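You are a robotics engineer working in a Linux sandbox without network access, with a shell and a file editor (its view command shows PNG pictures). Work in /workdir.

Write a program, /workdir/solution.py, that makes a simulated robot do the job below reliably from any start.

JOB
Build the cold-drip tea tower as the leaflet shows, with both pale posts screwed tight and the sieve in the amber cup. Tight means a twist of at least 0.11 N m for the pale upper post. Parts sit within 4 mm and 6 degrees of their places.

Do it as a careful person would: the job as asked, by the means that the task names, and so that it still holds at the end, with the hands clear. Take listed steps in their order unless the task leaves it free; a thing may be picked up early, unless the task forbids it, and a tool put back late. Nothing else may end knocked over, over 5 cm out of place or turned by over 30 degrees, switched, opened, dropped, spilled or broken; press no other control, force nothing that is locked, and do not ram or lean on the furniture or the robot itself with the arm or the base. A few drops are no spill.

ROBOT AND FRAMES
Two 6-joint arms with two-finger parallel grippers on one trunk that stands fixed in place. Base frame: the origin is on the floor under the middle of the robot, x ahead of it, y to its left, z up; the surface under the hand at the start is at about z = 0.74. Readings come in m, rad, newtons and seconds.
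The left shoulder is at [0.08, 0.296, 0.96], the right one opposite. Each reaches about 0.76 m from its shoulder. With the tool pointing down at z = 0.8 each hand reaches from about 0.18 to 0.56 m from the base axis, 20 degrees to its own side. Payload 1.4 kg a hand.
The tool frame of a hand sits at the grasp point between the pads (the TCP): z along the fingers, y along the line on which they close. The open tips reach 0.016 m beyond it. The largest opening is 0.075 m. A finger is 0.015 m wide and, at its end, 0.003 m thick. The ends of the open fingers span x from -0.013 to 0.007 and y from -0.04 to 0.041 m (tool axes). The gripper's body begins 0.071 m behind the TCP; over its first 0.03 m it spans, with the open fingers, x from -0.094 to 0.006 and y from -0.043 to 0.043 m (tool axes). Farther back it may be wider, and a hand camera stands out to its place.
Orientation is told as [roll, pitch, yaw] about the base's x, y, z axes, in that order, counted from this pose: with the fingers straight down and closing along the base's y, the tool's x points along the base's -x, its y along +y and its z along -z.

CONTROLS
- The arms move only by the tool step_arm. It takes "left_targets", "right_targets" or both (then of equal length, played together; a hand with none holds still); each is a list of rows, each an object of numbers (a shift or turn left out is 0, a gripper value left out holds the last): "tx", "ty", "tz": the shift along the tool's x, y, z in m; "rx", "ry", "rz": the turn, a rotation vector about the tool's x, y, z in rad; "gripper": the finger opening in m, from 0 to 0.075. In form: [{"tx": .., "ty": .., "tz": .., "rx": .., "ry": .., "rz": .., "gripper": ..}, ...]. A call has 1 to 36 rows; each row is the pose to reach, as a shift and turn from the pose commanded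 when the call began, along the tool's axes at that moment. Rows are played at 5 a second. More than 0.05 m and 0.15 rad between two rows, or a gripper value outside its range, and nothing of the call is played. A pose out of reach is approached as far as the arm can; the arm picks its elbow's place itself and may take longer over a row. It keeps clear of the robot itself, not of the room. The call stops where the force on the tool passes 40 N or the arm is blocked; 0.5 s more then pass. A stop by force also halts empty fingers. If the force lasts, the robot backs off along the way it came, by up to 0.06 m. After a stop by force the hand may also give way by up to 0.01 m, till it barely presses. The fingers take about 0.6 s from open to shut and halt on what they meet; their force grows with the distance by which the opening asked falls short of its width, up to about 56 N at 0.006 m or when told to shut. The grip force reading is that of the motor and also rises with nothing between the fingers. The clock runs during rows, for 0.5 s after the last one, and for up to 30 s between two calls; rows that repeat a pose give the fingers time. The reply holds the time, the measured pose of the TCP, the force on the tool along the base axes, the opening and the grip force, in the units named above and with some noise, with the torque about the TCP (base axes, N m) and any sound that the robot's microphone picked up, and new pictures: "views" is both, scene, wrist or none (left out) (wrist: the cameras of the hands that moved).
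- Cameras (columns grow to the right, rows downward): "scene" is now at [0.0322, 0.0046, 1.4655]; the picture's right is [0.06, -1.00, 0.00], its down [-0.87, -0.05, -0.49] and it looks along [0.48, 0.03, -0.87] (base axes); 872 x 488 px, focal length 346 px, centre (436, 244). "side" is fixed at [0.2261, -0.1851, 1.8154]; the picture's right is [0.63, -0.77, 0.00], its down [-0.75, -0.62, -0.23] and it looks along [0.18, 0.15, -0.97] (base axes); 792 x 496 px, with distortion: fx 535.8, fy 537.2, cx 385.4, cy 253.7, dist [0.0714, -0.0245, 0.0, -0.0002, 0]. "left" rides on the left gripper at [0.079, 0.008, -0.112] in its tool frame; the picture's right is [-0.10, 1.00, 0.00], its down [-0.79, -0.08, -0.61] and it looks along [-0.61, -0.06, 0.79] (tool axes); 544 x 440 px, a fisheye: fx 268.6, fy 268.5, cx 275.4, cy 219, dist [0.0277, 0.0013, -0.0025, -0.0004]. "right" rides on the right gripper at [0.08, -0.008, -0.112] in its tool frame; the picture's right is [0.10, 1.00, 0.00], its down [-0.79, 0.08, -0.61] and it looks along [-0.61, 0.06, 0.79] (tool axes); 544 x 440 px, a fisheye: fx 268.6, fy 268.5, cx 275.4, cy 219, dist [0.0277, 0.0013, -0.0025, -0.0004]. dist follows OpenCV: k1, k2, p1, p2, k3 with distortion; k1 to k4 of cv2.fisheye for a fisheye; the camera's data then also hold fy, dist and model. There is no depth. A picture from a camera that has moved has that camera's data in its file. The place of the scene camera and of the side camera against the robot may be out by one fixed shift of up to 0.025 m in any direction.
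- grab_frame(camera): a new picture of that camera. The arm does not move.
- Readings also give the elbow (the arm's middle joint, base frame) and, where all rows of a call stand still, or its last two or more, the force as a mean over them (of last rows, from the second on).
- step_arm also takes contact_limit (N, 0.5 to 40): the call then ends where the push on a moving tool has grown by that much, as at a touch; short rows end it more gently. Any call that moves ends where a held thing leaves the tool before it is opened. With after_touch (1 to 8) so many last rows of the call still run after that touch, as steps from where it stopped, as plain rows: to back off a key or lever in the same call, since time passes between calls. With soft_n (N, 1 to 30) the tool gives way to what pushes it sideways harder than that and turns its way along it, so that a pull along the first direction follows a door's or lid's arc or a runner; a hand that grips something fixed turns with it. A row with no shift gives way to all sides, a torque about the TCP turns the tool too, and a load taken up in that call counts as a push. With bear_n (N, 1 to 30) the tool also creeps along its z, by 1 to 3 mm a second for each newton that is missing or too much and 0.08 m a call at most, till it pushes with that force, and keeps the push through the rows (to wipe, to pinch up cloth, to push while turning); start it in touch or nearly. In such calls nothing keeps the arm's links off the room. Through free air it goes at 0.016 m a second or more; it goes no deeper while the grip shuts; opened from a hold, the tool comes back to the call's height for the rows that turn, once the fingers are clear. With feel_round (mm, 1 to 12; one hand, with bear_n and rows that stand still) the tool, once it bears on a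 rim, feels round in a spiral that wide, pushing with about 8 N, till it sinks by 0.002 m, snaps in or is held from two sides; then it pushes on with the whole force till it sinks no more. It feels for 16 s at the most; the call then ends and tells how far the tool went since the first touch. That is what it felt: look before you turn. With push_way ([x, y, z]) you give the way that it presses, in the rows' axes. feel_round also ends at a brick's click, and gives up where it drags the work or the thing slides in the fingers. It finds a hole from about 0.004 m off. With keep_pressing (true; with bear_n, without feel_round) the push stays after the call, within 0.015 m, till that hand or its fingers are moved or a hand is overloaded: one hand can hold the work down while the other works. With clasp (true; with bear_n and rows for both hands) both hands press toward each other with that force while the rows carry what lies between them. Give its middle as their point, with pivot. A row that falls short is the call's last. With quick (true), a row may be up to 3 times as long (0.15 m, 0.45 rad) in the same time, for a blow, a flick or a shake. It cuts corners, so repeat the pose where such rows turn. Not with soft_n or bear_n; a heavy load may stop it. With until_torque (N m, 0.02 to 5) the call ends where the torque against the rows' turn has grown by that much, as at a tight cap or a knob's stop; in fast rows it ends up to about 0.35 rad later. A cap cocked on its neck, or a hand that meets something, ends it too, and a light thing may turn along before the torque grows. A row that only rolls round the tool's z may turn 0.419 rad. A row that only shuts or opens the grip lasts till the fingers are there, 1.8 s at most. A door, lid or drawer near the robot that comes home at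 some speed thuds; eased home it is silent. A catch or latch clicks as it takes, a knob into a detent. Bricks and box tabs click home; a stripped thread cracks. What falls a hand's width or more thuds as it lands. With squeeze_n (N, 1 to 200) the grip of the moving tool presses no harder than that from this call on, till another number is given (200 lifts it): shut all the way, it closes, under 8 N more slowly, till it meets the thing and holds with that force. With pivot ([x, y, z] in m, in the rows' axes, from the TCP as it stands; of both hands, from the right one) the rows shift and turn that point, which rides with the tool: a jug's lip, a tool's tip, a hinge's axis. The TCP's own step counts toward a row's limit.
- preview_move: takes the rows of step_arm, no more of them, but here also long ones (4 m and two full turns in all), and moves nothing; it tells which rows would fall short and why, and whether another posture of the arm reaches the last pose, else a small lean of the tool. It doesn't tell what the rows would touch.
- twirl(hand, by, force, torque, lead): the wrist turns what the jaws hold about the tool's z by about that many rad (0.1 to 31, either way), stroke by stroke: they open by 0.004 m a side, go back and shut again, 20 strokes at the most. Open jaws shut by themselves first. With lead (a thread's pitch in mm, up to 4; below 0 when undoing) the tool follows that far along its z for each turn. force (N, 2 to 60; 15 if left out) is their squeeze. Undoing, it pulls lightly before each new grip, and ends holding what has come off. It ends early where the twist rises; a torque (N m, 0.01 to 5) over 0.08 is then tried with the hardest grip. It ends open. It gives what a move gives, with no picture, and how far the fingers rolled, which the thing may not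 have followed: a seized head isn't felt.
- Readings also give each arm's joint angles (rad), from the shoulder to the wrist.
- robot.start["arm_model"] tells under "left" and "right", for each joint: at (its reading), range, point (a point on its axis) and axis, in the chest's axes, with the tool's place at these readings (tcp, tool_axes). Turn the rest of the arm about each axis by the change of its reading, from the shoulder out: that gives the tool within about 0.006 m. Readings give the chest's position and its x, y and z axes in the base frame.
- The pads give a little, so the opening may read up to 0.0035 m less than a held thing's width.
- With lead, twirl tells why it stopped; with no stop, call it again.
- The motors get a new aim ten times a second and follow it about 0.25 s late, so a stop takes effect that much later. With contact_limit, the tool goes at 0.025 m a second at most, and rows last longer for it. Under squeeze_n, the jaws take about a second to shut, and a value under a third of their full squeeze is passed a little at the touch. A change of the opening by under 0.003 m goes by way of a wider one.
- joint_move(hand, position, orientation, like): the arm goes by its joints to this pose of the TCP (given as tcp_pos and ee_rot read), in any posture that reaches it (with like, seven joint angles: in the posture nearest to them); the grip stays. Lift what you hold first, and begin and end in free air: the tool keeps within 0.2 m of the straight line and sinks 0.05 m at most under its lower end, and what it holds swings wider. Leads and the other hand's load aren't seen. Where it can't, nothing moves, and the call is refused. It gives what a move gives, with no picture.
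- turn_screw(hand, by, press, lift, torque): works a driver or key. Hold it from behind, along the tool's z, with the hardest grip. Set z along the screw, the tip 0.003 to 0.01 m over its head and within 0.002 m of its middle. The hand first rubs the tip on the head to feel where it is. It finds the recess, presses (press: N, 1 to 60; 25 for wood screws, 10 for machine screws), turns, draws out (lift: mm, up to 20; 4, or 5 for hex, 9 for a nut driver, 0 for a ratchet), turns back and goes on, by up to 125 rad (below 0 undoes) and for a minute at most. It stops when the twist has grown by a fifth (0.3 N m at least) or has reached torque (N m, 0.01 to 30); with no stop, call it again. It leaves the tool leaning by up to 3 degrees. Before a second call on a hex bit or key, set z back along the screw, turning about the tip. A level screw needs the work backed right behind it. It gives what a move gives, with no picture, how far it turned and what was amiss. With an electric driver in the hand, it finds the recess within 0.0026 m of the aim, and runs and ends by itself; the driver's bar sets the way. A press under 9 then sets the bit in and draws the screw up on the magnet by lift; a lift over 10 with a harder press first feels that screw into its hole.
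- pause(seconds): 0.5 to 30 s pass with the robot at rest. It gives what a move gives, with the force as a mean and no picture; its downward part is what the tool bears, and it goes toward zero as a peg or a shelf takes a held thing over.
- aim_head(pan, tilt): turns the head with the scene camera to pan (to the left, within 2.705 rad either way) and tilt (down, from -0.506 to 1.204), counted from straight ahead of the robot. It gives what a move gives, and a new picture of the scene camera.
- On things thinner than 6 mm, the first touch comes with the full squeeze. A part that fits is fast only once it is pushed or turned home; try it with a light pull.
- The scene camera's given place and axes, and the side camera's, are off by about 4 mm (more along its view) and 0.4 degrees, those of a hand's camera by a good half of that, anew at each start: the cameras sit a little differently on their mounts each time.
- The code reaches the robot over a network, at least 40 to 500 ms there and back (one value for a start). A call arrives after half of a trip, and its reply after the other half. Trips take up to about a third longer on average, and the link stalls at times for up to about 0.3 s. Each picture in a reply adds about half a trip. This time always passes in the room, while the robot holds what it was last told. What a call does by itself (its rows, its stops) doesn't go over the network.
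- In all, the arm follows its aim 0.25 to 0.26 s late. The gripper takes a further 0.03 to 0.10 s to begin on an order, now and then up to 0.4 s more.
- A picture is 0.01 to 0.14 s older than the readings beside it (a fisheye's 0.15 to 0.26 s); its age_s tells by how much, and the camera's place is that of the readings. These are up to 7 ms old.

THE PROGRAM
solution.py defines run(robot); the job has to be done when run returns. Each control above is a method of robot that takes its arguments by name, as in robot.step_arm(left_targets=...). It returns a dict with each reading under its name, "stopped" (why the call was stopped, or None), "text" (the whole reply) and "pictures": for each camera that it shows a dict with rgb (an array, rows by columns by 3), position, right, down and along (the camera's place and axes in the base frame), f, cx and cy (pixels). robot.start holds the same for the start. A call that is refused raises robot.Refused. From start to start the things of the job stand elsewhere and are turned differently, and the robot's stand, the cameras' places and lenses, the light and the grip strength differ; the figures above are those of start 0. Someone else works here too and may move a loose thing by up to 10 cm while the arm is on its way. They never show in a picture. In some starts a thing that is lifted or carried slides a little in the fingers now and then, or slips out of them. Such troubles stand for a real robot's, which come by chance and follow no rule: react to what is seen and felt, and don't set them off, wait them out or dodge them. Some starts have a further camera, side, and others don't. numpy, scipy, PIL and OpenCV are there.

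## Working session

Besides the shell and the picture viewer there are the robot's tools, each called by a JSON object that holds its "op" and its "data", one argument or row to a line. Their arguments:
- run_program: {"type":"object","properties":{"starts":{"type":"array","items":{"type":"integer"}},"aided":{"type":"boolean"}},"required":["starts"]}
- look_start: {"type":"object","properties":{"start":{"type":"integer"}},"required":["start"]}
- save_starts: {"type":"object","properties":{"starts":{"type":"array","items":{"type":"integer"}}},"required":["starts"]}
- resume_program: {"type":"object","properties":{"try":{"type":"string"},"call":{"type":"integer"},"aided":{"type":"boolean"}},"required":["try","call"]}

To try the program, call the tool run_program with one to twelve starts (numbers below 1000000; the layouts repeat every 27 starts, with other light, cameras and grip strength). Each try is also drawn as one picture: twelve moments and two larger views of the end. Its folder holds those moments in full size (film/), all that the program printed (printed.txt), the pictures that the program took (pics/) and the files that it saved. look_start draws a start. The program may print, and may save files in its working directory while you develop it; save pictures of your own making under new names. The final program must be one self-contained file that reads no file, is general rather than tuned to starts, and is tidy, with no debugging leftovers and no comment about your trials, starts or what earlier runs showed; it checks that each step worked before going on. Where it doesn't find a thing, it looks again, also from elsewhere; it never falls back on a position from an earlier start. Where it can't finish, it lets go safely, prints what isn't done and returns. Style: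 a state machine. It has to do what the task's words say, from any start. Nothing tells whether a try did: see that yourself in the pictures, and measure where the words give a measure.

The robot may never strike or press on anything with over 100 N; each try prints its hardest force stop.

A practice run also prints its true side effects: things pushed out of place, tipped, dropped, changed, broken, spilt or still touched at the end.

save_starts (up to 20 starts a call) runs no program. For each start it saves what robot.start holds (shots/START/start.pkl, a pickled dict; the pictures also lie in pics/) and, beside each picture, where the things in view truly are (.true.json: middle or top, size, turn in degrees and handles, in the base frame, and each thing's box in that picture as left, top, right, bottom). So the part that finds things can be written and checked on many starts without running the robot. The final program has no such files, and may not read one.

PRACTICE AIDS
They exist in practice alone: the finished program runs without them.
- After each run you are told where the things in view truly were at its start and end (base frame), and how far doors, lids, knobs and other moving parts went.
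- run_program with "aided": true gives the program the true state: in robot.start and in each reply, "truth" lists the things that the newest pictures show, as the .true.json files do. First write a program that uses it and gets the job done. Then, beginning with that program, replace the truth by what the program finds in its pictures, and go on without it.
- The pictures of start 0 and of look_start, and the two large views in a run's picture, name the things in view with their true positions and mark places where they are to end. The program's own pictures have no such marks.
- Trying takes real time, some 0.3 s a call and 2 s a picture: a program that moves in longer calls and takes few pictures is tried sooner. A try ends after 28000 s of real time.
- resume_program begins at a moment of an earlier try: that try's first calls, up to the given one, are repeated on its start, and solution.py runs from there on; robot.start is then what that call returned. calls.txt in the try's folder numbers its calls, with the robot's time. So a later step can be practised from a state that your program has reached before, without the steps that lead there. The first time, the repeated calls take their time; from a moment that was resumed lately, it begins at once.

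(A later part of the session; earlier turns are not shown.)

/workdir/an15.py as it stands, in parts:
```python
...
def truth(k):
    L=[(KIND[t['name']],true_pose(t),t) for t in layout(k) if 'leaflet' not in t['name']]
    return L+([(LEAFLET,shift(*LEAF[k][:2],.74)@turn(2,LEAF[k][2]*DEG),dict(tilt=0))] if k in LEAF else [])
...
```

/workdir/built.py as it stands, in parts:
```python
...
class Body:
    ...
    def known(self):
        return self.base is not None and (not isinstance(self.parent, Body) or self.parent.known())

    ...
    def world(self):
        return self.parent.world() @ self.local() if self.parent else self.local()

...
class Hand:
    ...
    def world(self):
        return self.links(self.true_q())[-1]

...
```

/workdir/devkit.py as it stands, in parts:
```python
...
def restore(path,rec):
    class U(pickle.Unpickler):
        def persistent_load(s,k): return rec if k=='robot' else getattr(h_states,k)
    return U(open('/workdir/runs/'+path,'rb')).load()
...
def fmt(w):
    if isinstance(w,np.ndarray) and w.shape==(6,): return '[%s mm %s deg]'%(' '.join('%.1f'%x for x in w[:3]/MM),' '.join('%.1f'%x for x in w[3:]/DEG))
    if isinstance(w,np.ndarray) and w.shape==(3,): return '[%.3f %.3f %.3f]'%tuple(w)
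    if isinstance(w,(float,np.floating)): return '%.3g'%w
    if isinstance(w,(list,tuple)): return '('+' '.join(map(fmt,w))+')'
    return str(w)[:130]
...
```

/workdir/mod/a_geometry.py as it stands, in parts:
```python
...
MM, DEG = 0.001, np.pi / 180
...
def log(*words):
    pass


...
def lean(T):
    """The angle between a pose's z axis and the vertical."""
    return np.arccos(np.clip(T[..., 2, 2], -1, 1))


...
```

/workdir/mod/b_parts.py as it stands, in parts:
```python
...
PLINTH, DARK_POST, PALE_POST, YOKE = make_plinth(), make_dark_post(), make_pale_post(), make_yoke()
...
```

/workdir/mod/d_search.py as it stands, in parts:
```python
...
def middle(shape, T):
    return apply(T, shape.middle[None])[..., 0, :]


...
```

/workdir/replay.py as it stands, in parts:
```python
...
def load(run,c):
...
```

```bash
cd /workdir; cat devkit.py devrun.py stub.py inject.json; ls runs/032_start856 runs/032_start856/ck; grep -n "STATE\|TROUBLE\|inject\|INJ" runs/032_start856/log.txt | tail -50
```

```text
# logging, overlays and checkpoints for development runs
from devrun import *
import h_states,b_parts,b_shapes,d_vision,io,traceback,resource
from h_states import *
SH={id(v):k for m in (b_shapes,b_parts,h_states) for k,v in vars(m).items() if isinstance(v,Shape)}
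class Lite:
    """robot proxy: counts calls, notes true moves"""
    def __init__(s,robot): s.robot=robot; s.start=robot.start; s.Refused=robot.Refused; s.n=0; s.t=0; s.seen={}; s.truth=[]; s.note(robot.start)
    def note(s,r):
        s.t=r.get('time_s',s.t); T=r.get('truth') or []
        job=STATE.get('job')
        for t in (T.get('things',[]) if isinstance(T,dict) else T):
            c=np.array(t['centre']); old=s.seen.setdefault(t['name'],[]); s.truth.append((s.n,t['name'],c,t.get('tilt'),t.get('yaw')))
            d=min([norm(c-o) for o in old],default=1)
            if d>.004:
                old.append(c); twins=2 if t['name'] in('dark lower post','pale upper post','wooden yoke') else 1
                inhand=job and any(h.gap<.066 and norm(h.world()[:3,3]-c)<.11 for h in job.hands)
                tower=job and job.built['plinth'].known() and KIND.get(t['name']) is not PLINTH and norm((job.built['plinth'].world()[:3,3]-c)[:2])<.075 and c[2]>.78
                if len(old)>twins and not inhand and not tower: log('TRUTH',t['name'],c,'off',d*1e3,'tilt',t.get('tilt'),'yaw',t.get('yaw'))
    def __getattr__(s,name):
        def f(**kw):
            s.n+=1; r=getattr(s.robot,name)(**kw); s.note(r)
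            if r.get('stopped') or r.get('heard') : log('stop',name,r.get('stopped'),r.get('heard'))
            for k in r:
                if k not in KEYS: KEYS.add(k); s.n>12 and log('KEY',k,r[k])
            return r
        return f
KEYS=set(); BACKTURN=(56,)
class P(pickle.Pickler):
    def persistent_id(s,o): return SH.get(id(o)) if isinstance(o,Shape) else ('robot' if isinstance(o,Lite) else None)
def checkpoint(job):
    r,v=job.arms.reply,job.views; job.arms.reply={k:x for k,x in r.items() if k not in('pictures','truth')}; job.views=[]
    os.makedirs('ck',exist_ok=True); P(open(f"ck/{STATE['rec'].n}.pkl",'wb')).dump(job); job.arms.reply,job.views=r,v
def restore(path,rec):
    class U(pickle.Unpickler):
        def persistent_load(s,k): return rec if k=='robot' else getattr(h_states,k)
    return U(open('/workdir/runs/'+path,'rb')).load()
STATE=dict(rec=None,n=0,fits={})
def fmt(w):
    if isinstance(w,np.ndarray) and w.shape==(6,): return '[%s mm %s deg]'%(' '.join('%.1f'%x for x in w[:3]/MM),' '.join('%.1f'%x for x in w[3:]/DEG))
    if isinstance(w,np.ndarray) and w.shape==(3,): return '[%.3f %.3f %.3f]'%tuple(w)
    if isinstance(w,(float,np.floating)): return '%.3g'%w
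    if isinstance(w,(list,tuple)): return '('+' '.join(map(fmt,w))+')'
    return str(w)[:130]
def log(*w):
    r=STATE['rec']
    if r is None: return
    if w[0]=='fits': return report(*w[1:])
    open('log.txt','a').write(f"c{r.n} p{STATE['n']} t{r.t:.0f} "+' '.join(fmt(x) for x in w if x is not None)+'\n')
    if w[0]=='STATE': checkpoint(STATE['job'])
    if w[0]=='TROUBLE' and 'Trouble' not in w[1]: open('log.txt','a').write(traceback.format_exc())
def draw(views,fits):
    os.makedirs('ov',exist_ok=True)
    for v in views:
        F=[(t,f) for (t,w),f in fits.items() if w is v]; STATE['n']+=1
        im=overlay(v,[f for _,f in F],2,label=f"p{STATE['n']} {v.camera.name} "+' '.join(f'{t.name[:5]}{f.quality:.2f}' for t,f in F[::-1]))
        cv2.imwrite(f"ov/{STATE['n']}.jpg",im[...,::-1],[1,85])
FitX=collections.namedtuple('FitX',Fit._fields+('pixels','found')); _best=Match.best
def best(self,cov):
    f=_best(self,cov)
    if sys._getframe(2).f_code.co_name in('judge','align','mount_fixture') or sys._getframe(3).f_code.co_name in('judge','align'): return f
    px,nm,_=self.layout(f.move); off,clear=self.offsets(px,nm,1.5); return FitX(*f,px,np.minimum(2*clear,1)*np.exp(-.5*(off/.7)**2))
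Match.best=best
_observe,_search=Scene.observe,Skills.search
def observe(self,views,things,covers=None):
    fits=_observe(self,views,things,covers); who=sys._getframe(1).f_code.co_name
    if who=='judge' and len(views)==3: STATE['views']=views
    return fits
def report(views,fits):
    if not hasattr(views[0],'rgb'): return
    draw(views,fits); low=[(t.name,v.camera.name[0],f.quality,f.share) for (t,v),f in fits.items() if f.quality<t.shape.good_fit-.06 and f.share>.5 and t.shape.marks]
    if low: log('low',*low)
def search(self,lately):
    STATE['views']=None; _search(self,lately); V=STATE['views']
    if V:
        b=self.scene.belief; keep=b.mean,b.cov; draw(V,_observe(self.scene,V,self.scene.placed())); b.mean,b.cov=keep
    log('doubted',[t.name for t in self.doubted],'cpu',time.process_time())
def instrument(robot):
    rec=Lite(robot); STATE['rec']=rec; Scene.observe=observe; Skills.search=search
    for m in list(sys.modules.values()):
        if getattr(m,'__file__','') and '/mod' in (m.__file__ or '') and hasattr(m,'Trouble' if 0 else 'log') and hasattr(m,'TABLE'): m.log=log
    return rec
def backturn(self,post,dark):
    _tighten(self,post,dark); arms=self.arms
    for limit in (.12,.17,.23,.3):
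        rating,hand,grasp,angle=stroke_plan(self.scene,post); gap=.039; axis=upright(post.world()); A=45*DEG
        sweep=axis@turn(2,-np.linspace(A,0,16))@grasp
        self.go(hand,[sweep[0]@shift(z=-BACK_OFF),*sweep[::3]],gap); self.look([hand],[dark,post]); y0=between(dark.world(),post.world())
        sweep=shift(*(post.world()-axis)[:3,3])@sweep; arms.line(hand,sweep[0])
        stopped=arms.follow(hand,hand.joints(sweep[1:]),0,True,until_torque=limit,squeeze_n=25)
        log('BACK',limit,lean(grasp@pose(DOWN,np.zeros(3)))/DEG,'turned',heading(hand.world()@inv(sweep[0]))/DEG,arms.reply[hand.side+'_ft_torque'][2],stopped and stopped[:60])
        arms.grip(hand,gap); arms.line(hand,hand.world()@shift(z=-BACK_OFF)); post.loosen(spread(.5,.5,.5,8)); self.look([hand],[dark,post]); log('BACK yaw',y0,between(dark.world(),post.world()))
        if not stopped: break
    _tighten(self,post,dark)
_tighten=Skills.tighten
_play,_place=Arms.play,Skills.place
INJ=dict(done=set(),rng=None)
def dropping_play(self,hand,commands,gap=None,**o):
    job=STATE['job']; name=job.todo and job.todo[0].name
    if hand.held and name in INJ['drop'] and name not in INJ['done'] and len(commands)>9 and not o and sys._getframe(2).f_code.co_name=='try_travel':
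        C=np.array(commands); ok=np.flatnonzero((norm((C[:,:3,3]-job.built['plinth'].world()[:3,3])[:,:2])>INJ['near'])&(np.arange(len(C))>1)&(np.arange(len(C))<len(C)-3))
        INJ['done'].add(name)
        if len(ok):
            k=INJ['rng'].choice(ok); g=min(hand.gap+.006,.075)
            if k>33: _play(self,hand,list(C[:k-20])); C=C[k-20:]; k=20
            rows=[dict(zip(ROW_KEYS,map(float,r))) for r in between(hand.command,C[:k+3])]
            for r in rows[k-1:]: r['gripper']=g
            self.call('step_arm',**{hand.side+'_targets':rows}); hand.command=C[k+2]; log('INJECT drop',name,C[k,:3,3])
            return _play(self,hand,[hand.command],0)
    return _play(self,hand,commands,gap,**o)
def shifting_place(self,hand,step):
    if step.name in INJ['plinth'] and ('p',step.name) not in INJ['done']:
        INJ['done'].add(('p',step.name)); p=self.built['plinth']; a=INJ['rng'].uniform(0,6.28); d=INJ['rng'].uniform(.01,.08)
        p.base=shift(d*np.cos(a),d*np.sin(a))@p.base@turn(2,INJ['rng'].normal(0,.1)); log('INJECT plinth',d)
    return _place(self,hand,step)
_pick=Skills.pick_up
def sliding_pick(self,plan):
    _pick(self,plan); name=self.todo[0].name
    if name not in INJ['drop'] and ('s',name) not in INJ['done'] and INJ['rng'].random()<INJ['slide']:
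        INJ['done'].add(('s',name)); v=INJ['rng'].normal(size=6).clip(-1.7,1.7)*[3*MM,0,3*MM,0,6*DEG,0]; plan.part.base=twist(v)@plan.part.base; log('INJECT slide',name,v)
def capped_run(self):
    state=State.START; rec=STATE['rec']; since=0; name=None
    while state is not State.DONE and self.todo:
        if self.todo[0].name!=name: name=self.todo[0].name; since=rec.t
        if not any(s.name in INJ['drop'] for s in self.todo) or rec.t>INJ['cap']: log('CAP'); break
        log("STATE", state.name, self.todo and self.todo[0].name)
        try: state=getattr(self,state.name.lower())()
        except (Trouble,ValueError) as trouble:
            self.trouble,self.failures,state=trouble,self.failures+1,State.RECOVER; log("TROUBLE",repr(trouble))
        if self.todo and self.todo[0].name==name and (self.failures>=PATIENCE or rec.t-since>INJ['step']):
            log('FAILED',name,self.failures); print('FAILED',name)
            for action in (self.recover,lambda:self.holder() and self.set_aside(),lambda:self.holder() and self.put_back(self.holder())):
                with contextlib.suppress(Trouble,ValueError): action()
            if self.holder(): break
            gone={self.todo.pop(0).name}
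            for s in list(self.todo):
                if gone&set(s.on) or name=='first dark post' and 'yoke' in s.name: gone.add(s.name); self.todo.remove(s)
            self.failures=0; self.doubted.clear(); state=State.CHOOSE
def run(robot):
    if 'truth' in robot.start and os.path.exists('/workdir/inject.json'):
        INJ.update(json.load(open('/workdir/inject.json')),rng=np.random.default_rng(start_no())); Arms.play=dropping_play; Skills.place=shifting_place
        INJ['drop']=[STEPS[k].name for k in INJ['lists'][str(start_no())]]; Job.run=capped_run; Skills.pick_up=sliding_pick
        if INJ['noscrew']: Skills.tighten=lambda *a:0
    if start_no() in BACKTURN: Skills.tighten=backturn
    job=STATE['job']=Job(instrument(robot)); job.run(); pickle.dump(STATE['rec'].truth,open('truth.pkl','wb')); log('END cpu',time.process_time(),'rss',resource.getrusage(0).ru_maxrss>>10)
# development run support (aided start, recording)
from dev import *
from f_motion import *
import glob,os
cv2.setNumThreads(1)
KIND={'tower plinth':PLINTH,'post board':BOARD,'glassware board':BOARD,'dark lower post':DARK_POST,'pale upper post':PALE_POST,'wooden yoke':YOKE,'glass beaker':BEAKER,'amber brewing cup':CUP,'steel sieve':SIEVE,'blue water flask':FLASK,'wooden flask lid':LID,'tower leaflet':LEAFLET}
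def true_pose(t):
    if t['tilt']>20 and 'flask' in t['name'] and 'lid' not in t['name']: return shift(*t['centre'])@turn(2,FLASK_POSES.get(tuple(t['centre']),t['yaw'])*DEG)@turn(1,t['tilt']*DEG)@shift(z=-.0365)
    return shift(*t['centre'][:2],t['foot_top_z'][0])@turn(2,t['yaw']*DEG)
FLASK_POSES={(.575,-.144,.771):61}
def layout(k):
    tr={}
    for f in glob.glob(f'/workdir/shots/{k%27}/pics/*.true.json'):
        for t in json.load(open(f))['things']: tr[t['name'],tuple(t['centre'])]=t
    return list(tr.values())
def aided_scene(start,k,loose=1.0):
    sc=Scene(start); L=layout(k)
    if not any('leaflet' in t['name'] for t in L):
        b=[t for t in L if t['name']=='glassware board'][0]; L.append(dict(name='tower leaflet',centre=[b['centre'][0]+.31,b['centre'][1]+.07,0],foot_top_z=[.74],yaw=-90,tilt=0))
    for t in sorted(L,key=lambda t:list(KIND).index(t['name'])):
        s=KIND[t['name']]
        b=sc.add(s.name,s).put(true_pose(t),spread(.5,.2,.05,.5) if s is PLINTH else spread(loose,.3,.1,loose))
        if s is BOARD:
            c=RACK if 'post' in t['name'] else STAND; sc.add(c.name,c).put(b.world(),spread(0,0,0,0),b)
    return sc
def named(sc,*names): return [t for n in names for t in sc.placed() if t.name==n]
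class Rec:
    """robot proxy that records replies and pictures"""
    def __init__(s,robot): s.robot=robot; s.start=robot.start; s.Refused=robot.Refused; s.log=[]; s.shots=[]; s.r=robot.start; s.tag=''
    def __getattr__(s,name):
        def f(**kw):
            r=getattr(s.robot,name)(**kw); lite={k:v for k,v in r.items() if k not in('pictures','truth','text')}
            if name=='grab_frame': s.shots.append(dict(cam=kw['camera'],tag=s.tag,pic=r['pictures'][kw['camera']],r=s.r,n=len(s.log),truth=r.get('truth')))
            else: s.r=lite
            s.log.append((name,kw,lite)); return r
        return f
    def save(s): pickle.dump(dict(shots=s.shots,log=s.log,start=s.start),open('data.pkl','wb'))
def start_no(): return int(os.getcwd().split('start')[-1])
import os; os.environ['OMP_NUM_THREADS']=os.environ['OPENBLAS_NUM_THREADS']='1'
import sys; sys.path.insert(0,'/workdir')
from devkit import run
{"lists": {"840": [0, 1, 2, 3, 4, 5], "845": [3, 4, 5, 6, 7, 8], "849": [6, 7, 8, 9, 10], "852": [0, 3, 6, 9, 10], "856": [1, 2, 4, 5, 7], "861": [0, 7, 8, 9, 10]}, "plinth": [], "noscrew": true, "cap": 1800, "step": 520, "near": 0.05, "slide": 0.6}runs/032_start856:
calls.txt
ck
film
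film.png
log.txt
ov
pics
printed.txt
solution.py
truth.pkl

runs/032_start856/ck:
0.pkl
121.pkl
124.pkl
126.pkl
144.pkl
147.pkl
149.pkl
153.pkl
155.pkl
157.pkl
161.pkl
163.pkl
165.pkl
169.pkl
171.pkl
173.pkl
177.pkl
179.pkl
180.pkl
184.pkl
186.pkl
203.pkl
206.pkl
209.pkl
224.pkl
226.pkl
228.pkl
244.pkl
247.pkl
251.pkl
253.pkl
26.pkl
273.pkl
287.pkl
289.pkl
291.pkl
3.pkl
308.pkl
330.pkl
333.pkl
335.pkl
353.pkl
380.pkl
383.pkl
385.pkl
402.pkl
404.pkl
406.pkl
416.pkl
418.pkl
423.pkl
425.pkl
461.pkl
463.pkl
471.pkl
473.pkl
48.pkl
51.pkl
513.pkl
515.pkl
518.pkl
520.pkl
53.pkl
530.pkl
532.pkl
549.pkl
571.pkl
573.pkl
591.pkl
597.pkl
600.pkl
604.pkl
632.pkl
635.pkl
637.pkl
647.pkl
649.pkl
654.pkl
656.pkl
692.pkl
694.pkl
7.pkl
70.pkl
702.pkl
704.pkl
708.pkl
710.pkl
72.pkl
727.pkl
729.pkl
731.pkl
74.pkl
747.pkl
749.pkl
750.pkl
78.pkl
80.pkl
9.pkl
97.pkl
225:c416 p135 t819 STATE CHOOSE first pale post
228:c418 p136 t834 STATE TAKE first pale post
233:c423 p138 t842 TROUBLE Trouble('not where it was: pale post')
234:c423 p138 t842 STATE RECOVER first pale post
235:c425 p138 t847 STATE SURVEY first pale post
250:c461 p159 t974 STATE CHOOSE first pale post
252:c463 p160 t991 STATE TAKE first pale post
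260:c471 p163 t1006 TROUBLE Trouble('the pale post does not show')
261:c471 p163 t1006 STATE RECOVER first pale post
262:c473 p163 t1011 STATE SURVEY first pale post
279:c513 p187 t1160 STATE CHOOSE first pale post
282:c515 p188 t1175 STATE TAKE first pale post
285:c518 p189 t1184 TROUBLE Trouble('not where it was: pale post')
286:c518 p189 t1184 STATE RECOVER first pale post
287:c520 p189 t1189 STATE SURVEY first pale post
292:c530 p195 t1209 STATE CHOOSE first pale post
294:c532 p196 t1221 STATE TAKE first pale post
301:c549 p201 t1246 STATE DELIVER first pale post
309:c571 p207 t1282 STATE CHOOSE second pale post
311:c573 p208 t1284 STATE TAKE second pale post
320:c591 p213 t1310 STATE DELIVER second pale post
327:c597 p215 t1328 TROUBLE Trouble('not where it was: plinth')
328:c597 p215 t1328 STATE RECOVER second pale post
330:c600 p216 t1334 STATE SURVEY second pale post
334:c604 p219 t1336 STATE DELIVER second pale post
354:c632 p225 t1392 STATE INSPECT second pale post
357:c635 p227 t1394 TROUBLE Trouble('not where it was: pale post')
358:c635 p227 t1394 STATE RECOVER second pale post
359:c637 p227 t1400 STATE SURVEY second pale post
364:c647 p233 t1430 STATE CHOOSE second pale post
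367:c649 p234 t1448 STATE TAKE second pale post
371:c654 p236 t1458 TROUBLE Trouble('not where it was: pale post, sieve')
372:c654 p236 t1458 STATE RECOVER second pale post
373:c656 p236 t1464 STATE SURVEY second pale post
395:c692 p257 t1630 STATE CHOOSE second pale post
398:c694 p258 t1649 STATE TAKE second pale post
407:c702 p261 t1665 TROUBLE Trouble('the pale post does not show')
408:c702 p261 t1665 STATE RECOVER second pale post
409:c704 p261 t1670 STATE SURVEY second pale post
412:c708 p264 t1672 STATE CHOOSE second pale post
415:c710 p265 t1688 STATE TAKE second pale post
423:c727 p270 t1716 STATE DELIVER second pale post
425:c728 p270 t1720 INJECT drop second pale post [0.632 0.231 0.841]
426:c729 p270 t1722 TROUBLE Trouble('the pale post slipped')
427:c729 p270 t1722 STATE RECOVER second pale post
428:c731 p270 t1726 STATE SURVEY second pale post
435:c747 p279 t1772 STATE CHOOSE second pale post
437:c749 p280 t1786 TROUBLE Trouble('no grasp brings the second pale post to its place')
438:c749 p280 t1786 STATE RECOVER second pale post
439:c750 p280 t1790 STATE SURVEY second pale post
```

```bash
cd /workdir; sed -n 285,335p runs/032_start856/log.txt | cut -c1-260; sed -n 568,600p runs/032_start856/calls.txt | cut -c1-200
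```

```text
c518 p189 t1184 TROUBLE Trouble('not where it was: pale post')
c518 p189 t1184 STATE RECOVER first pale post
c520 p189 t1189 STATE SURVEY first pale post
c524 p189 t1190 find pale post 0.45 False False
c524 p192 t1190 doubted (pale post) cpu 547
c530 p192 t1209 find pale post 0.673 True ([0.585 0.443 0.776] 70.5)
c530 p195 t1209 doubted () cpu 556
c530 p195 t1209 STATE CHOOSE first pale post
c532 p196 t1221 plan left -1.44 75 0.021 False
c532 p196 t1221 STATE TAKE first pale post
c537 p198 t1229 approach 0.06 True [-17.8 -62.9 -129.2 mm -0.3 2.0 -0.6 deg]
c540 p199 t1233 approach 0.03 True [-4.3 1.5 -60.0 mm 0.7 2.1 -0.6 deg]
c543 p200 t1237 approach 0.008 True [0.1 1.1 -30.2 mm 0.5 0.8 0.3 deg]
c545 p200 t1241 short [-0.5 -0.2 -1.6 mm 0.3 0.3 0.1 deg]
c549 p201 t1246 in hand (0.699 0.659)
c549 p201 t1246 held 0.0205 [-0.1 0.0 -0.6 mm 0.3 -0.1 0.1 deg]
c549 p201 t1246 STATE DELIVER first pale post
c554 p203 t1258 in hand (0.802 0.76)
c558 p205 t1262 low (board r 0.245 0.734)
c559 p205 t1266 above (True True) [2.6 0.0 10.0 mm 0.1 -1.2 -0.1 deg]
c564 p205 t1272 feed -0.9,-0.4,8.9/9.5 -0.2,-0.1,7.3/7.5 0.2,0.6,6.5/5.5 0.9,-0.3,4.9/3.5 0.7,-0.6,-0.5/-1.5
c567 p207 t1273 low (board r 0.308 0.676)
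c567 p207 t1273 seated [0.1 -0.0 0.0 mm -0.1 0.0 0.6 deg]
c569 p207 t1278 FAILED first pale post 4
c571 p207 t1282 STATE CHOOSE second pale post
c573 p208 t1284 plan left -0.514 60 0.021 False
c573 p208 t1284 STATE TAKE second pale post
c578 p210 t1292 approach 0.06 True [-0.5 1.5 -57.5 mm 1.6 0.5 0.7 deg]
c581 p211 t1295 approach 0.03 True [1.6 1.1 -60.0 mm -0.4 0.4 -0.1 deg]
c584 p212 t1299 approach 0.008 True [1.5 -0.9 -30.8 mm -1.6 0.4 -0.9 deg]
c586 p212 t1303 short [2.8 0.7 -0.5 mm 0.1 0.4 -0.1 deg]
c587 p212 t1304 short [-1.2 0.0 0.0 mm -0.1 0.1 0.1 deg]
c591 p213 t1310 low (yoke l 0.187 0.817)
c591 p213 t1310 in hand (0.822 0.782)
c591 p213 t1310 held 0.0205 [-0.9 -0.0 0.6 mm -0.5 0.4 0.2 deg]
c591 p213 t1310 STATE DELIVER second pale post
c593 p213 t1320 TRUTH tower plinth [0.582 0.108 0.755] off 65.5 tilt 0 yaw -57
c593 p213 t1320 TRUTH dark lower post [0.623 0.052 0.813] off 70.2 tilt 9 yaw 33
c593 p213 t1320 TRUTH wooden yoke [0.592 0.095 0.873] off 81 tilt 18 yaw -52
c597 p213 t1328 again plinth -0.258
c597 p213 t1328 again sieve 0.388
c597 p215 t1328 low (dark post r 0.104 0.657) (plinth r 0.242 0.641) (yoke r 0.185 0.735) (board r 0.335 0.755)
c597 p215 t1328 TROUBLE Trouble('not where it was: plinth')
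c597 p215 t1328 STATE RECOVER second pale post
c600 p216 t1334 in hand (0.241 0.703)
c600 p216 t1334 STATE SURVEY second pale post
c604 p216 t1336 find plinth 0.531 False ([0.585 0.108 0.755] 0.00821)
c604 p216 t1336 find plinth 0.701 True ([0.585 0.108 0.755] 0.703)
c604 p219 t1336 doubted () cpu 576
c604 p219 t1336 STATE DELIVER second pale post
c606 p219 t1352 TRUTH dark lower post [0.645 0.029 0.806] off 30 tilt 46 yaw 40
568 1276.1 s step_arm
569 1278.4 s step_arm
570 1281.2 s pause
571 1282.3 s step_arm
572 1283.6 s pause
573 1283.9 s grab_frame
574 1288.8 s step_arm
575 1290.0 s pause
576 1290.3 s grab_frame
577 1292.1 s pause
578 1292.4 s grab_frame
579 1294.0 s step_arm
580 1295.3 s pause
581 1295.7 s grab_frame
582 1297.9 s step_arm
583 1299.2 s pause
584 1299.5 s grab_frame
585 1301.9 s step_arm
586 1303.2 s step_arm
587 1304.4 s step_arm
588 1306.7 s step_arm
589 1309.0 s step_arm
590 1310.3 s pause
591 1310.5 s grab_frame
592 1318.3 s step_arm
593 1320.3 s step_arm
594 1326.3 s step_arm
595 1327.6 s pause
596 1327.9 s grab_frame
597 1328.3 s grab_frame
598 1332.4 s pause
599 1333.7 s pause
600 1334.0 s grab_frame
```

```bash
cd /workdir; cat > /tmp/q856.py <<'E'
import os,sys; sys.path.insert(0,'/workdir'); os.chdir('/workdir')
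from devkit import *
for c in (549,571,591,597):
    j=restore(f'032_start856/ck/{c}.pkl',None); print(c,'built',list(j.built),'todo',[s.name for s in j.todo][:2])
    for t in j.scene.things:
        if t.shape in (PLINTH,DARK_POST,PALE_POST,YOKE): print('  ',t.name,t.known() and fmt(middle(t.shape,t.world())),t.known() and round(lean(t.world())/DEG),type(t.parent).__name__)
    for h in j.hands: print('  hand',h.side,fmt(h.world()[:3,3]),h.gap,h.held and h.held.name)
T=pickle.load(open('runs/032_start856/truth.pkl','rb')) if os.path.exists('runs/032_start856/truth.pkl') else []
for n,nm,p,t,y in T:
    if 562<n<598 and any(k in nm for k in('plinth','post ','upper post','lower post','yoke')) and 'board' not in nm: print(n,nm,fmt(p),t,y)
E
python3 /tmp/q856.py | cut -c1-160 | head -120
```

```text
549 built ['plinth', 'beaker', 'first dark post', 'second dark post', 'lower yoke'] todo ['first pale post', 'second pale post']
   plinth [0.566 0.171 0.755] 0 NoneType
   yoke [0.372 0.267 0.746] 0 NoneType
   yoke [0.567 0.171 0.852] 0 Body
   dark post [0.592 0.114 0.810] 0 Body
   dark post [0.541 0.227 0.810] 0 Body
   pale post [0.552 0.359 0.758] 90 NoneType
   pale post [0.581 0.441 0.808] 67 Hand
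  hand left [0.574 0.423 0.808] 0.0205 pale post
  hand right [0.574 -0.381 0.922] 0.0749 None
571 built ['plinth', 'beaker', 'first dark post', 'second dark post', 'lower yoke'] todo ['second pale post', 'amber cup']
   plinth [0.566 0.170 0.755] 0 NoneType
   yoke [0.372 0.267 0.746] 0 NoneType
   yoke [0.567 0.171 0.852] 0 Body
   dark post [0.592 0.114 0.810] 0 Body
   dark post [0.542 0.227 0.810] 1 Body
   pale post [0.552 0.359 0.758] 90 NoneType
   pale post [0.543 0.227 0.910] 1 NoneType
  hand left [0.479 0.199 0.909] 0.0427 None
  hand right [0.523 0.119 0.919] 0.0749 None
591 built ['plinth', 'beaker', 'first dark post', 'second dark post', 'lower yoke'] todo ['second pale post', 'amber cup']
   plinth [0.566 0.170 0.755] 0 NoneType
   yoke [0.372 0.267 0.746] 0 NoneType
   yoke [0.567 0.171 0.852] 0 Body
   dark post [0.592 0.114 0.810] 0 Body
   dark post [0.542 0.227 0.810] 1 Body
   pale post [0.552 0.359 0.758] 90 NoneType
   pale post [0.537 0.228 0.938] 1 Hand
  hand left [0.539 0.228 0.952] 0.0205 pale post
  hand right [0.523 0.118 0.918] 0.0749 None
597 built ['plinth', 'beaker', 'first dark post', 'second dark post', 'lower yoke'] todo ['second pale post', 'amber cup']
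   plinth [0.566 0.170 0.755] 0 NoneType
   yoke [0.372 0.267 0.746] 0 NoneType
   yoke [0.567 0.171 0.852] 0 Body
   dark post [0.592 0.114 0.810] 0 Body
   dark post [0.542 0.227 0.810] 1 Body
   pale post [0.552 0.359 0.758] 90 NoneType
   pale post [0.588 0.122 0.929] 3 Hand
  hand left [0.589 0.121 0.943] 0.0209 pale post
  hand right [0.602 0.041 0.969] 0.0749 None
563 tower plinth [0.564 0.171 0.755] 0 -66.0
563 dark lower post [0.538 0.227 0.810] 0 -155.0
563 dark lower post [0.589 0.114 0.810] 0 24.0
563 wooden yoke [0.370 0.267 0.746] 0 112.0
563 wooden yoke [0.564 0.171 0.852] 0 -66.0
563 pale upper post [0.540 0.226 0.915] 1 68.0
563 pale upper post [0.549 0.358 0.759] 90 -17.0
564 tower plinth [0.564 0.171 0.755] 0 -66.0
564 dark lower post [0.539 0.227 0.810] 1 -155.0
564 dark lower post [0.589 0.114 0.810] 0 24.0
564 wooden yoke [0.370 0.267 0.746] 0 112.0
564 wooden yoke [0.565 0.171 0.852] 0 -66.0
564 pale upper post [0.540 0.226 0.910] 1 68.0
564 pale upper post [0.549 0.358 0.759] 90 -17.0
565 tower plinth [0.564 0.171 0.755] 0 -66.0
565 dark lower post [0.539 0.227 0.810] 1 -155.0
565 dark lower post [0.589 0.114 0.810] 0 24.0
565 wooden yoke [0.370 0.267 0.746] 0 112.0
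565 wooden yoke [0.565 0.171 0.852] 0 -66.0
565 pale upper post [0.540 0.226 0.910] 1 68.0
565 pale upper post [0.549 0.358 0.759] 90 -17.0
566 tower plinth [0.564 0.171 0.755] 0 -66.0
566 dark lower post [0.539 0.227 0.810] 1 -155.0
566 dark lower post [0.589 0.114 0.810] 0 24.0
566 wooden yoke [0.370 0.267 0.746] 0 112.0
566 wooden yoke [0.565 0.171 0.852] 0 -66.0
566 pale upper post [0.540 0.226 0.910] 1 68.0
566 pale upper post [0.549 0.358 0.759] 90 -17.0
567 tower plinth [0.564 0.171 0.755] 0 -66.0
567 dark lower post [0.539 0.227 0.810] 1 -155.0
567 dark lower post [0.589 0.114 0.810] 0 24.0
567 wooden yoke [0.370 0.267 0.746] 0 112.0
567 wooden yoke [0.565 0.171 0.852] 0 -66.0
567 pale upper post [0.540 0.226 0.910] 1 68.0
567 pale upper post [0.549 0.358 0.759] 90 -17.0
568 tower plinth [0.564 0.171 0.755] 0 -66.0
568 dark lower post [0.538 0.227 0.810] 0 -155.0
568 dark lower post [0.589 0.114 0.810] 0 24.0
568 wooden yoke [0.370 0.267 0.746] 0 112.0
568 wooden yoke [0.564 0.171 0.852] 0 -66.0
568 pale upper post [0.538 0.227 0.910] 0 68.0
568 pale upper post [0.549 0.358 0.759] 90 -17.0
569 tower plinth [0.564 0.171 0.755] 0 -66.0
569 dark lower post [0.538 0.227 0.810] 0 -155.0
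569 dark lower post [0.589 0.114 0.810] 0 24.0
569 wooden yoke [0.370 0.267 0.746] 0 112.0
569 wooden yoke [0.564 0.171 0.852] 0 -66.0
569 pale upper post [0.538 0.227 0.910] 0 68.0
569 pale upper post [0.549 0.358 0.759] 90 -17.0
570 tower plinth [0.564 0.171 0.755] 0 -66.0
570 dark lower post [0.538 0.227 0.810] 0 -155.0
570 dark lower post [0.589 0.114 0.810] 0 24.0
570 wooden yoke [0.370 0.267 0.746] 0 112.0
570 wooden yoke [0.564 0.171 0.852] 0 -66.0
570 pale upper post [0.538 0.227 0.910] 0 68.0
570 pale upper post [0.549 0.358 0.759] 90 -17.0
571 tower plinth [0.564 0.171 0.755] 0 -66.0
571 dark lower post [0.538 0.227 0.810] 0 -155.0
571 dark lower post [0.589 0.114 0.810] 0 24.0
571 wooden yoke [0.370 0.267 0.746] 0 112.0
571 wooden yoke [0.564 0.171 0.852] 0 -66.0
571 pale upper post [0.538 0.227 0.910] 0 68.0
571 pale upper post [0.549 0.358 0.759] 90 -17.0
572 tower plinth [0.564 0.171 0.755] 0 -66.0
572 dark lower post [0.538 0.227 0.810] 0 -155.0
572 dark lower post [0.589 0.114 0.810] 0 24.0
572 wooden yoke [0.370 0.267 0.746] 0 112.0
572 wooden yoke [0.564 0.171 0.852] 0 -66.0
572 pale upper post [0.538 0.227 0.910] 0 68.0
572 pale upper post [0.549 0.358 0.759] 90 -17.0
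573 tower plinth [0.564 0.171 0.755] 0 -66.0
573 dark lower post [0.538 0.227 0.810] 0 -155.0
573 dark lower post [0.589 0.114 0.810] 0 24.0
573 wooden yoke [0.370 0.267 0.746] 0 112.0
573 wooden yoke [0.564 0.171 0.852] 0 -66.0
573 pale upper post [0.538 0.227 0.910] 0 68.0
573 pale upper post [0.549 0.358 0.759] 90 -17.0
574 tower plinth [0.564 0.171 0.755] 0 -66.0
574 dark lower post [0.538 0.227 0.810] 0 -155.0
574 dark lower post [0.589 0.114 0.810] 0 24.0
```

```bash
cd /workdir; python3 /tmp/q856.py | cut -c1-160 | awk '$1>=587 && $1<=594 && $2!="built"' | head -60; cat runs/032_start856/printed.txt | head -30
```

```text
587 tower plinth [0.564 0.171 0.755] 0 -66.0
587 dark lower post [0.538 0.227 0.810] 0 -155.0
587 dark lower post [0.589 0.114 0.810] 0 24.0
587 wooden yoke [0.370 0.267 0.746] 0 112.0
587 wooden yoke [0.564 0.171 0.852] 0 -66.0
587 pale upper post [0.538 0.227 0.910] 0 68.0
587 pale upper post [0.549 0.358 0.759] 90 -17.0
588 tower plinth [0.564 0.171 0.755] 0 -66.0
588 dark lower post [0.539 0.227 0.810] 0 -155.0
588 dark lower post [0.589 0.114 0.810] 0 24.0
588 wooden yoke [0.370 0.267 0.746] 0 112.0
588 wooden yoke [0.564 0.171 0.852] 0 -66.0
588 pale upper post [0.539 0.228 0.910] 0 68.0
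588 pale upper post [0.549 0.358 0.759] 90 -17.0
589 tower plinth [0.564 0.171 0.755] 0 -66.0
589 dark lower post [0.533 0.228 0.837] 1 -155.0
589 dark lower post [0.588 0.116 0.815] 2 24.0
589 wooden yoke [0.370 0.267 0.746] 0 112.0
589 wooden yoke [0.561 0.173 0.871] 10 -64.0
589 pale upper post [0.536 0.228 0.938] 1 68.0
589 pale upper post [0.549 0.358 0.759] 90 -17.0
590 tower plinth [0.564 0.171 0.755] 0 -66.0
590 dark lower post [0.533 0.228 0.837] 1 -155.0
590 dark lower post [0.588 0.116 0.815] 2 24.0
590 wooden yoke [0.370 0.267 0.746] 0 112.0
590 wooden yoke [0.561 0.173 0.871] 10 -64.0
590 pale upper post [0.536 0.228 0.938] 1 68.0
590 pale upper post [0.549 0.358 0.759] 90 -17.0
591 tower plinth [0.564 0.171 0.755] 0 -66.0
591 dark lower post [0.533 0.228 0.837] 1 -155.0
591 dark lower post [0.588 0.116 0.815] 2 24.0
591 wooden yoke [0.370 0.267 0.746] 0 112.0
591 wooden yoke [0.561 0.173 0.871] 10 -64.0
591 pale upper post [0.536 0.228 0.938] 1 68.0
591 pale upper post [0.549 0.358 0.759] 90 -17.0
592 tower plinth [0.564 0.171 0.755] 0 -66.0
592 dark lower post [0.534 0.227 0.839] 1 -156.0
592 dark lower post [0.589 0.116 0.815] 2 24.0
592 wooden yoke [0.370 0.267 0.746] 0 112.0
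592 wooden yoke [0.562 0.173 0.872] 10 -64.0
592 pale upper post [0.536 0.227 0.939] 1 68.0
592 pale upper post [0.549 0.358 0.759] 90 -17.0
593 tower plinth [0.582 0.108 0.755] 0 -57.0
593 dark lower post [0.534 0.151 0.851] 30 -137.0
593 dark lower post [0.623 0.052 0.813] 9 33.0
593 wooden yoke [0.370 0.267 0.746] 0 112.0
593 wooden yoke [0.592 0.095 0.873] 18 -52.0
593 pale upper post [0.580 0.131 0.938] 30 71.0
593 pale upper post [0.549 0.358 0.759] 90 -17.0
594 tower plinth [0.582 0.108 0.755] 0 -57.0
594 dark lower post [0.532 0.147 0.850] 30 -138.0
594 dark lower post [0.624 0.052 0.814] 10 33.0
594 wooden yoke [0.370 0.267 0.746] 0 112.0
594 wooden yoke [0.592 0.093 0.873] 18 -50.0
594 pale upper post [0.579 0.128 0.936] 30 71.0
594 pale upper post [0.549 0.358 0.759] 90 -17.0
done: beaker
trouble: the dark post slipped
done: first dark post
trouble: the dark post slipped
trouble: no grasp brings the second dark post to its place
trouble: no grasp brings the second dark post to its place
trouble: no grasp brings the second dark post to its place
trouble: no grasp brings the second dark post to its place
trouble: the dark post has slid in the fingers
trouble: the dark post slipped
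done: second dark post
done: lower yoke
trouble: the pale post slipped
trouble: not where it was: pale post
trouble: the pale post does not show
trouble: not where it was: pale post
FAILED first pale post
trouble: not where it was: pale post
trouble: not where it was: plinth
trouble: not where it was: pale post
trouble: not where it was: pale post, sieve
trouble: the pale post does not show
trouble: the pale post slipped
trouble: no grasp brings the second pale post to its place
FAILED second pale post
trouble: no grasp brings the second pale post to its place
```

```bash
cd /workdir; python3 - <<'E'
import glob,re,collections,numpy as np
M=collections.defaultdict(list)
for f in sorted(glob.glob('runs/02[1-9]_start*/log.txt')+glob.glob('runs/03*_start*/log.txt')):
    for l in open(f):
        m=re.match(r'c(\d+) p\d+ t(\d+) find (.*?) ([\d.]+) True \(\[(.*?)\] ([\d.e-]+)\)',l)
        if m: M[m[3]].append((float(m[4]),f.split('/')[1],int(m[1]),m[5],round(float(m[6]))))
for k,v in M.items():
    v.sort(); print(k,len(v),np.percentile([x[0] for x in v],[0,5,25,50,90]).round(2))
    for x in v:
        if x[0]<.58: print('     ',x)
E
grep -n "find\|TROUBLE\|INJECT\|FAILED" runs/032_start849/log.txt | sed -n 1,200p | grep -n -i "sieve\|INJECT" | cut -c1-150 | head -60
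```

```text
plinth 62 [0.5  0.63 0.71 0.74 0.78]
      (0.499, '028_start512', 43, '0.260 0.051 0.755', 0)
      (0.518, '021_start27', 149, '0.557 0.065 0.754', 0)
board 108 [0.67 0.7  0.73 0.76 0.84]
leaflet 54 [0.7  0.73 0.75 0.78 0.82]
yoke 136 [0.52 0.65 0.73 0.77 0.82]
      (0.519, '021_start45', 143, '0.340 0.264 0.744', 1)
      (0.53, '021_start41', 94, '0.392 0.413 0.752', 1)
      (0.551, '021_start34', 297, '0.330 0.479 0.753', 1)
      (0.553, '021_start42', 563, '0.188 0.179 0.746', 0)
      (0.56, '021_start28', 43, '0.430 0.412 0.754', 0)
dark post 158 [0.49 0.6  0.64 0.67 0.72]
      (0.494, '032_start856', 184, '0.439 0.281 0.754', 93)
      (0.495, '032_start856', 169, '0.439 0.281 0.754', 94)
      (0.508, '032_start856', 161, '0.439 0.282 0.752', 93)
      (0.517, '032_start856', 177, '0.439 0.281 0.754', 94)
      (0.539, '032_start856', 153, '0.440 0.282 0.752', 91)
      (0.553, '028_start503', 179, '0.546 -0.084 0.750', 90)
      (0.567, '032_start856', 251, '0.470 0.071 0.749', 89)
      (0.568, '032_start856', 78, '0.559 0.346 0.759', 92)
amber cup 93 [0.47 0.62 0.65 0.67 0.71]
      (0.466, '028_start512', 850, '0.449 0.120 0.753', 3)
      (0.494, '021_start35', 465, '0.428 -0.310 0.777', 1)
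pale post 140 [0.45 0.58 0.68 0.71 0.76]
      (0.451, '021_start34', 316, '0.183 -0.280 0.749', 95)
      (0.453, '032_start856', 647, '0.571 0.037 0.793', 3)
      (0.462, '032_start856', 708, '0.584 -0.088 0.758', 90)
      (0.474, '028_start500', 3104, '0.459 0.073 0.749', 89)
      (0.538, '028_start500', 2502, '0.412 0.206 0.778', 2)
      (0.557, '028_start500', 2502, '0.413 0.212 0.760', 96)
      (0.561, '028_start500', 3247, '0.493 0.082 0.749', 90)
beaker 72 [0.52 0.54 0.63 0.65 0.7 ]
      (0.515, '028_start500', 1486, '0.417 -0.045 0.769', 0)
      (0.526, '021_start41', 29, '0.298 -0.015 0.769', 0)
      (0.527, '026_start119', 32, '0.324 -0.209 0.769', 0)
      (0.537, '021_start40', 26, '0.475 -0.087 0.777', 0)
      (0.537, '026_start119', 12, '0.314 -0.263 0.769', 0)
      (0.539, '021_start40', 19, '0.475 -0.087 0.777', 0)
      (0.559, '031_start817', 44, '0.464 0.147 0.769', 0)
      (0.567, '032_start852', 17, '0.263 -0.370 0.778', 0)
      (0.572, '025_start57', 18, '0.279 -0.357 0.768', 0)
      (0.572, '028_start506', 34, '0.405 0.016 0.769', 0)
sieve 73 [0.45 0.54 0.74 0.79 0.82]
      (0.452, '032_start849', 436, '0.461 0.482 0.761', 116)
      (0.491, '032_start849', 513, '0.487 0.393 0.759', 108)
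      (0.497, '032_start849', 480, '0.484 0.498 0.761', 114)
      (0.535, '032_start849', 461, '0.486 0.500 0.762', 109)
      (0.548, '032_start849', 543, '0.483 0.394 0.756', 109)
      (0.551, '032_start849', 576, '0.486 0.494 0.758', 113)
      (0.553, '031_start830', 363, '0.602 -0.267 0.756', 99)
      (0.558, '031_start830', 377, '0.601 -0.268 0.757', 99)
      (0.564, '031_start830', 370, '0.602 -0.268 0.756', 99)
      (0.567, '031_start830', 384, '0.601 -0.268 0.756', 98)
      (0.574, '031_start830', 391, '0.601 -0.268 0.756', 99)
blue flask 84 [0.46 0.55 0.61 0.64 0.69]
      (0.457, '024_start69', 627, '0.210 -0.111 0.769', 90)
      (0.51, '021_start42', 12, '0.212 -0.113 0.767', 90)
      (0.53, '032_start852', 12, '0.206 -0.115 0.767', 90)
      (0.541, '021_start47', 55, '0.545 -0.154 0.783', 0)
      (0.546, '025_start57', 13, '0.538 -0.332 0.775', 0)
      (0.55, '028_start503', 187, '0.560 -0.121 0.768', 90)
      (0.551, '027_start432', 745, '0.411 -0.040 0.771', 75)
      (0.562, '021_start47', 116, '0.531 -0.166 0.785', 0)
      (0.563, '021_start37', 13, '0.574 -0.149 0.771', 50)
      (0.568, '024_start69', 13, '0.212 -0.114 0.768', 89)
      (0.574, '027_start393', 12, '0.207 -0.115 0.767', 90)
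      (0.575, '021_start47', 38, '0.540 -0.162 0.786', 1)
      (0.579, '021_start35', 792, '0.420 -0.390 0.793', 1)
lid 74 [0.5  0.52 0.59 0.63 0.7 ]
      (0.5, '021_start53', 570, '0.294 -0.081 0.754', 0)
      (0.507, '024_start69', 18, '0.380 -0.464 0.755', 4)
      (0.511, '027_start376', 17, '0.266 -0.022 0.753', 1)
      (0.512, '021_start53', 586, '0.294 -0.082 0.754', 0)
      (0.519, '021_start53', 554, '0.295 -0.081 0.754', 0)
      (0.531, '032_start861', 13, '0.276 0.072 0.754', 3)
      (0.54, '032_start852', 22, '0.369 -0.470 0.754', 2)
      (0.554, '021_start27', 13, '0.348 0.105 0.754', 0)
      (0.568, '026_start119', 688, '0.623 -0.249 0.754', 0)
      (0.573, '021_start37', 559, '0.315 -0.232 0.754', 0)
      (0.576, '021_start41', 17, '0.558 -0.110 0.754', 9)
      (0.577, '027_start348', 13, '0.277 0.072 0.753', 2)
      (0.578, '025_start56', 17, '0.349 -0.016 0.753', 0)
14:16:c7 p0 t9 find sieve 0.792 True ([0.593 -0.286 0.764] 0.103)
16:45:c70 p23 t133 INJECT slide first dark post [0.4 -0.0 0.0 mm -0.0 -10.2 0.0 deg]
19:111:c229 p72 t387 INJECT slide first pale post [1.9 -0.0 -0.5 mm -0.0 10.2 0.0 deg]
20:152:c321 p100 t522 INJECT drop amber cup [0.527 0.043 1.002]
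24:190:c402 p126 t665 INJECT drop sieve [0.533 0.013 0.950]
25:191:c403 p126 t666 TROUBLE Trouble('the sieve slipped')
26:194:c409 p126 t672 find sieve 0.45 False False
27:196:c415 p129 t696 find sieve 0.45 False False
28:198:c421 p132 t716 find sieve 0.45 False False
29:200:c426 p135 t737 find sieve 0.45 False False
30:202:c431 p138 t764 find sieve 0.45 False False
31:204:c436 p141 t783 find sieve 0.452 True ([0.461 0.482 0.761] 116)
32:211:c443 p147 t810 TROUBLE Trouble('not where it was: sieve')
33:214:c449 p147 t816 find sieve 0.45 False False
34:216:c455 p150 t837 find sieve 0.45 False False
35:218:c461 p153 t859 find sieve 0.535 True ([0.486 0.500 0.762] 109)
36:225:c468 p159 t884 TROUBLE Trouble('not where it was: sieve')
37:228:c474 p159 t890 find sieve 0.45 False False
38:230:c480 p162 t910 find sieve 0.497 True ([0.484 0.498 0.761] 114)
39:241:c490 p169 t942 TROUBLE Trouble('the sieve does not show')
40:244:c496 p169 t948 find sieve 0.45 False False
41:246:c502 p172 t973 find sieve 0.45 False False
42:248:c508 p175 t991 find sieve 0.45 False False
43:250:c513 p178 t1007 find sieve 0.491 True ([0.487 0.393 0.759] 108)
44:257:c520 p184 t1031 TROUBLE Trouble('not where it was: sieve')
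45:260:c526 p184 t1037 find sieve 0.45 False False
46:262:c532 p187 t1057 find sieve 0.45 False False
47:264:c538 p190 t1081 find sieve 0.45 False False
48:266:c543 p193 t1102 find sieve 0.548 True ([0.483 0.394 0.756] 109)
49:277:c553 p200 t1134 TROUBLE Trouble('the sieve does not show')
50:280:c559 p200 t1140 find sieve 0.45 False False
51:282:c565 p203 t1160 find sieve 0.45 False False
52:284:c571 p206 t1179 find sieve 0.45 False False
53:286:c576 p209 t1197 find sieve 0.551 True ([0.486 0.494 0.758] 113)
54:288:c576 p212 t1197 FAILED sieve 6
55:304:c599 p218 t1241 INJECT drop upper yoke [0.527 0.243 0.957]
58:338:c674 p241 t1360 INJECT drop blue flask [0.466 -0.241 0.873]
62:373:c756 p267 t1506 INJECT drop lid [0.405 -0.122 0.908]
```

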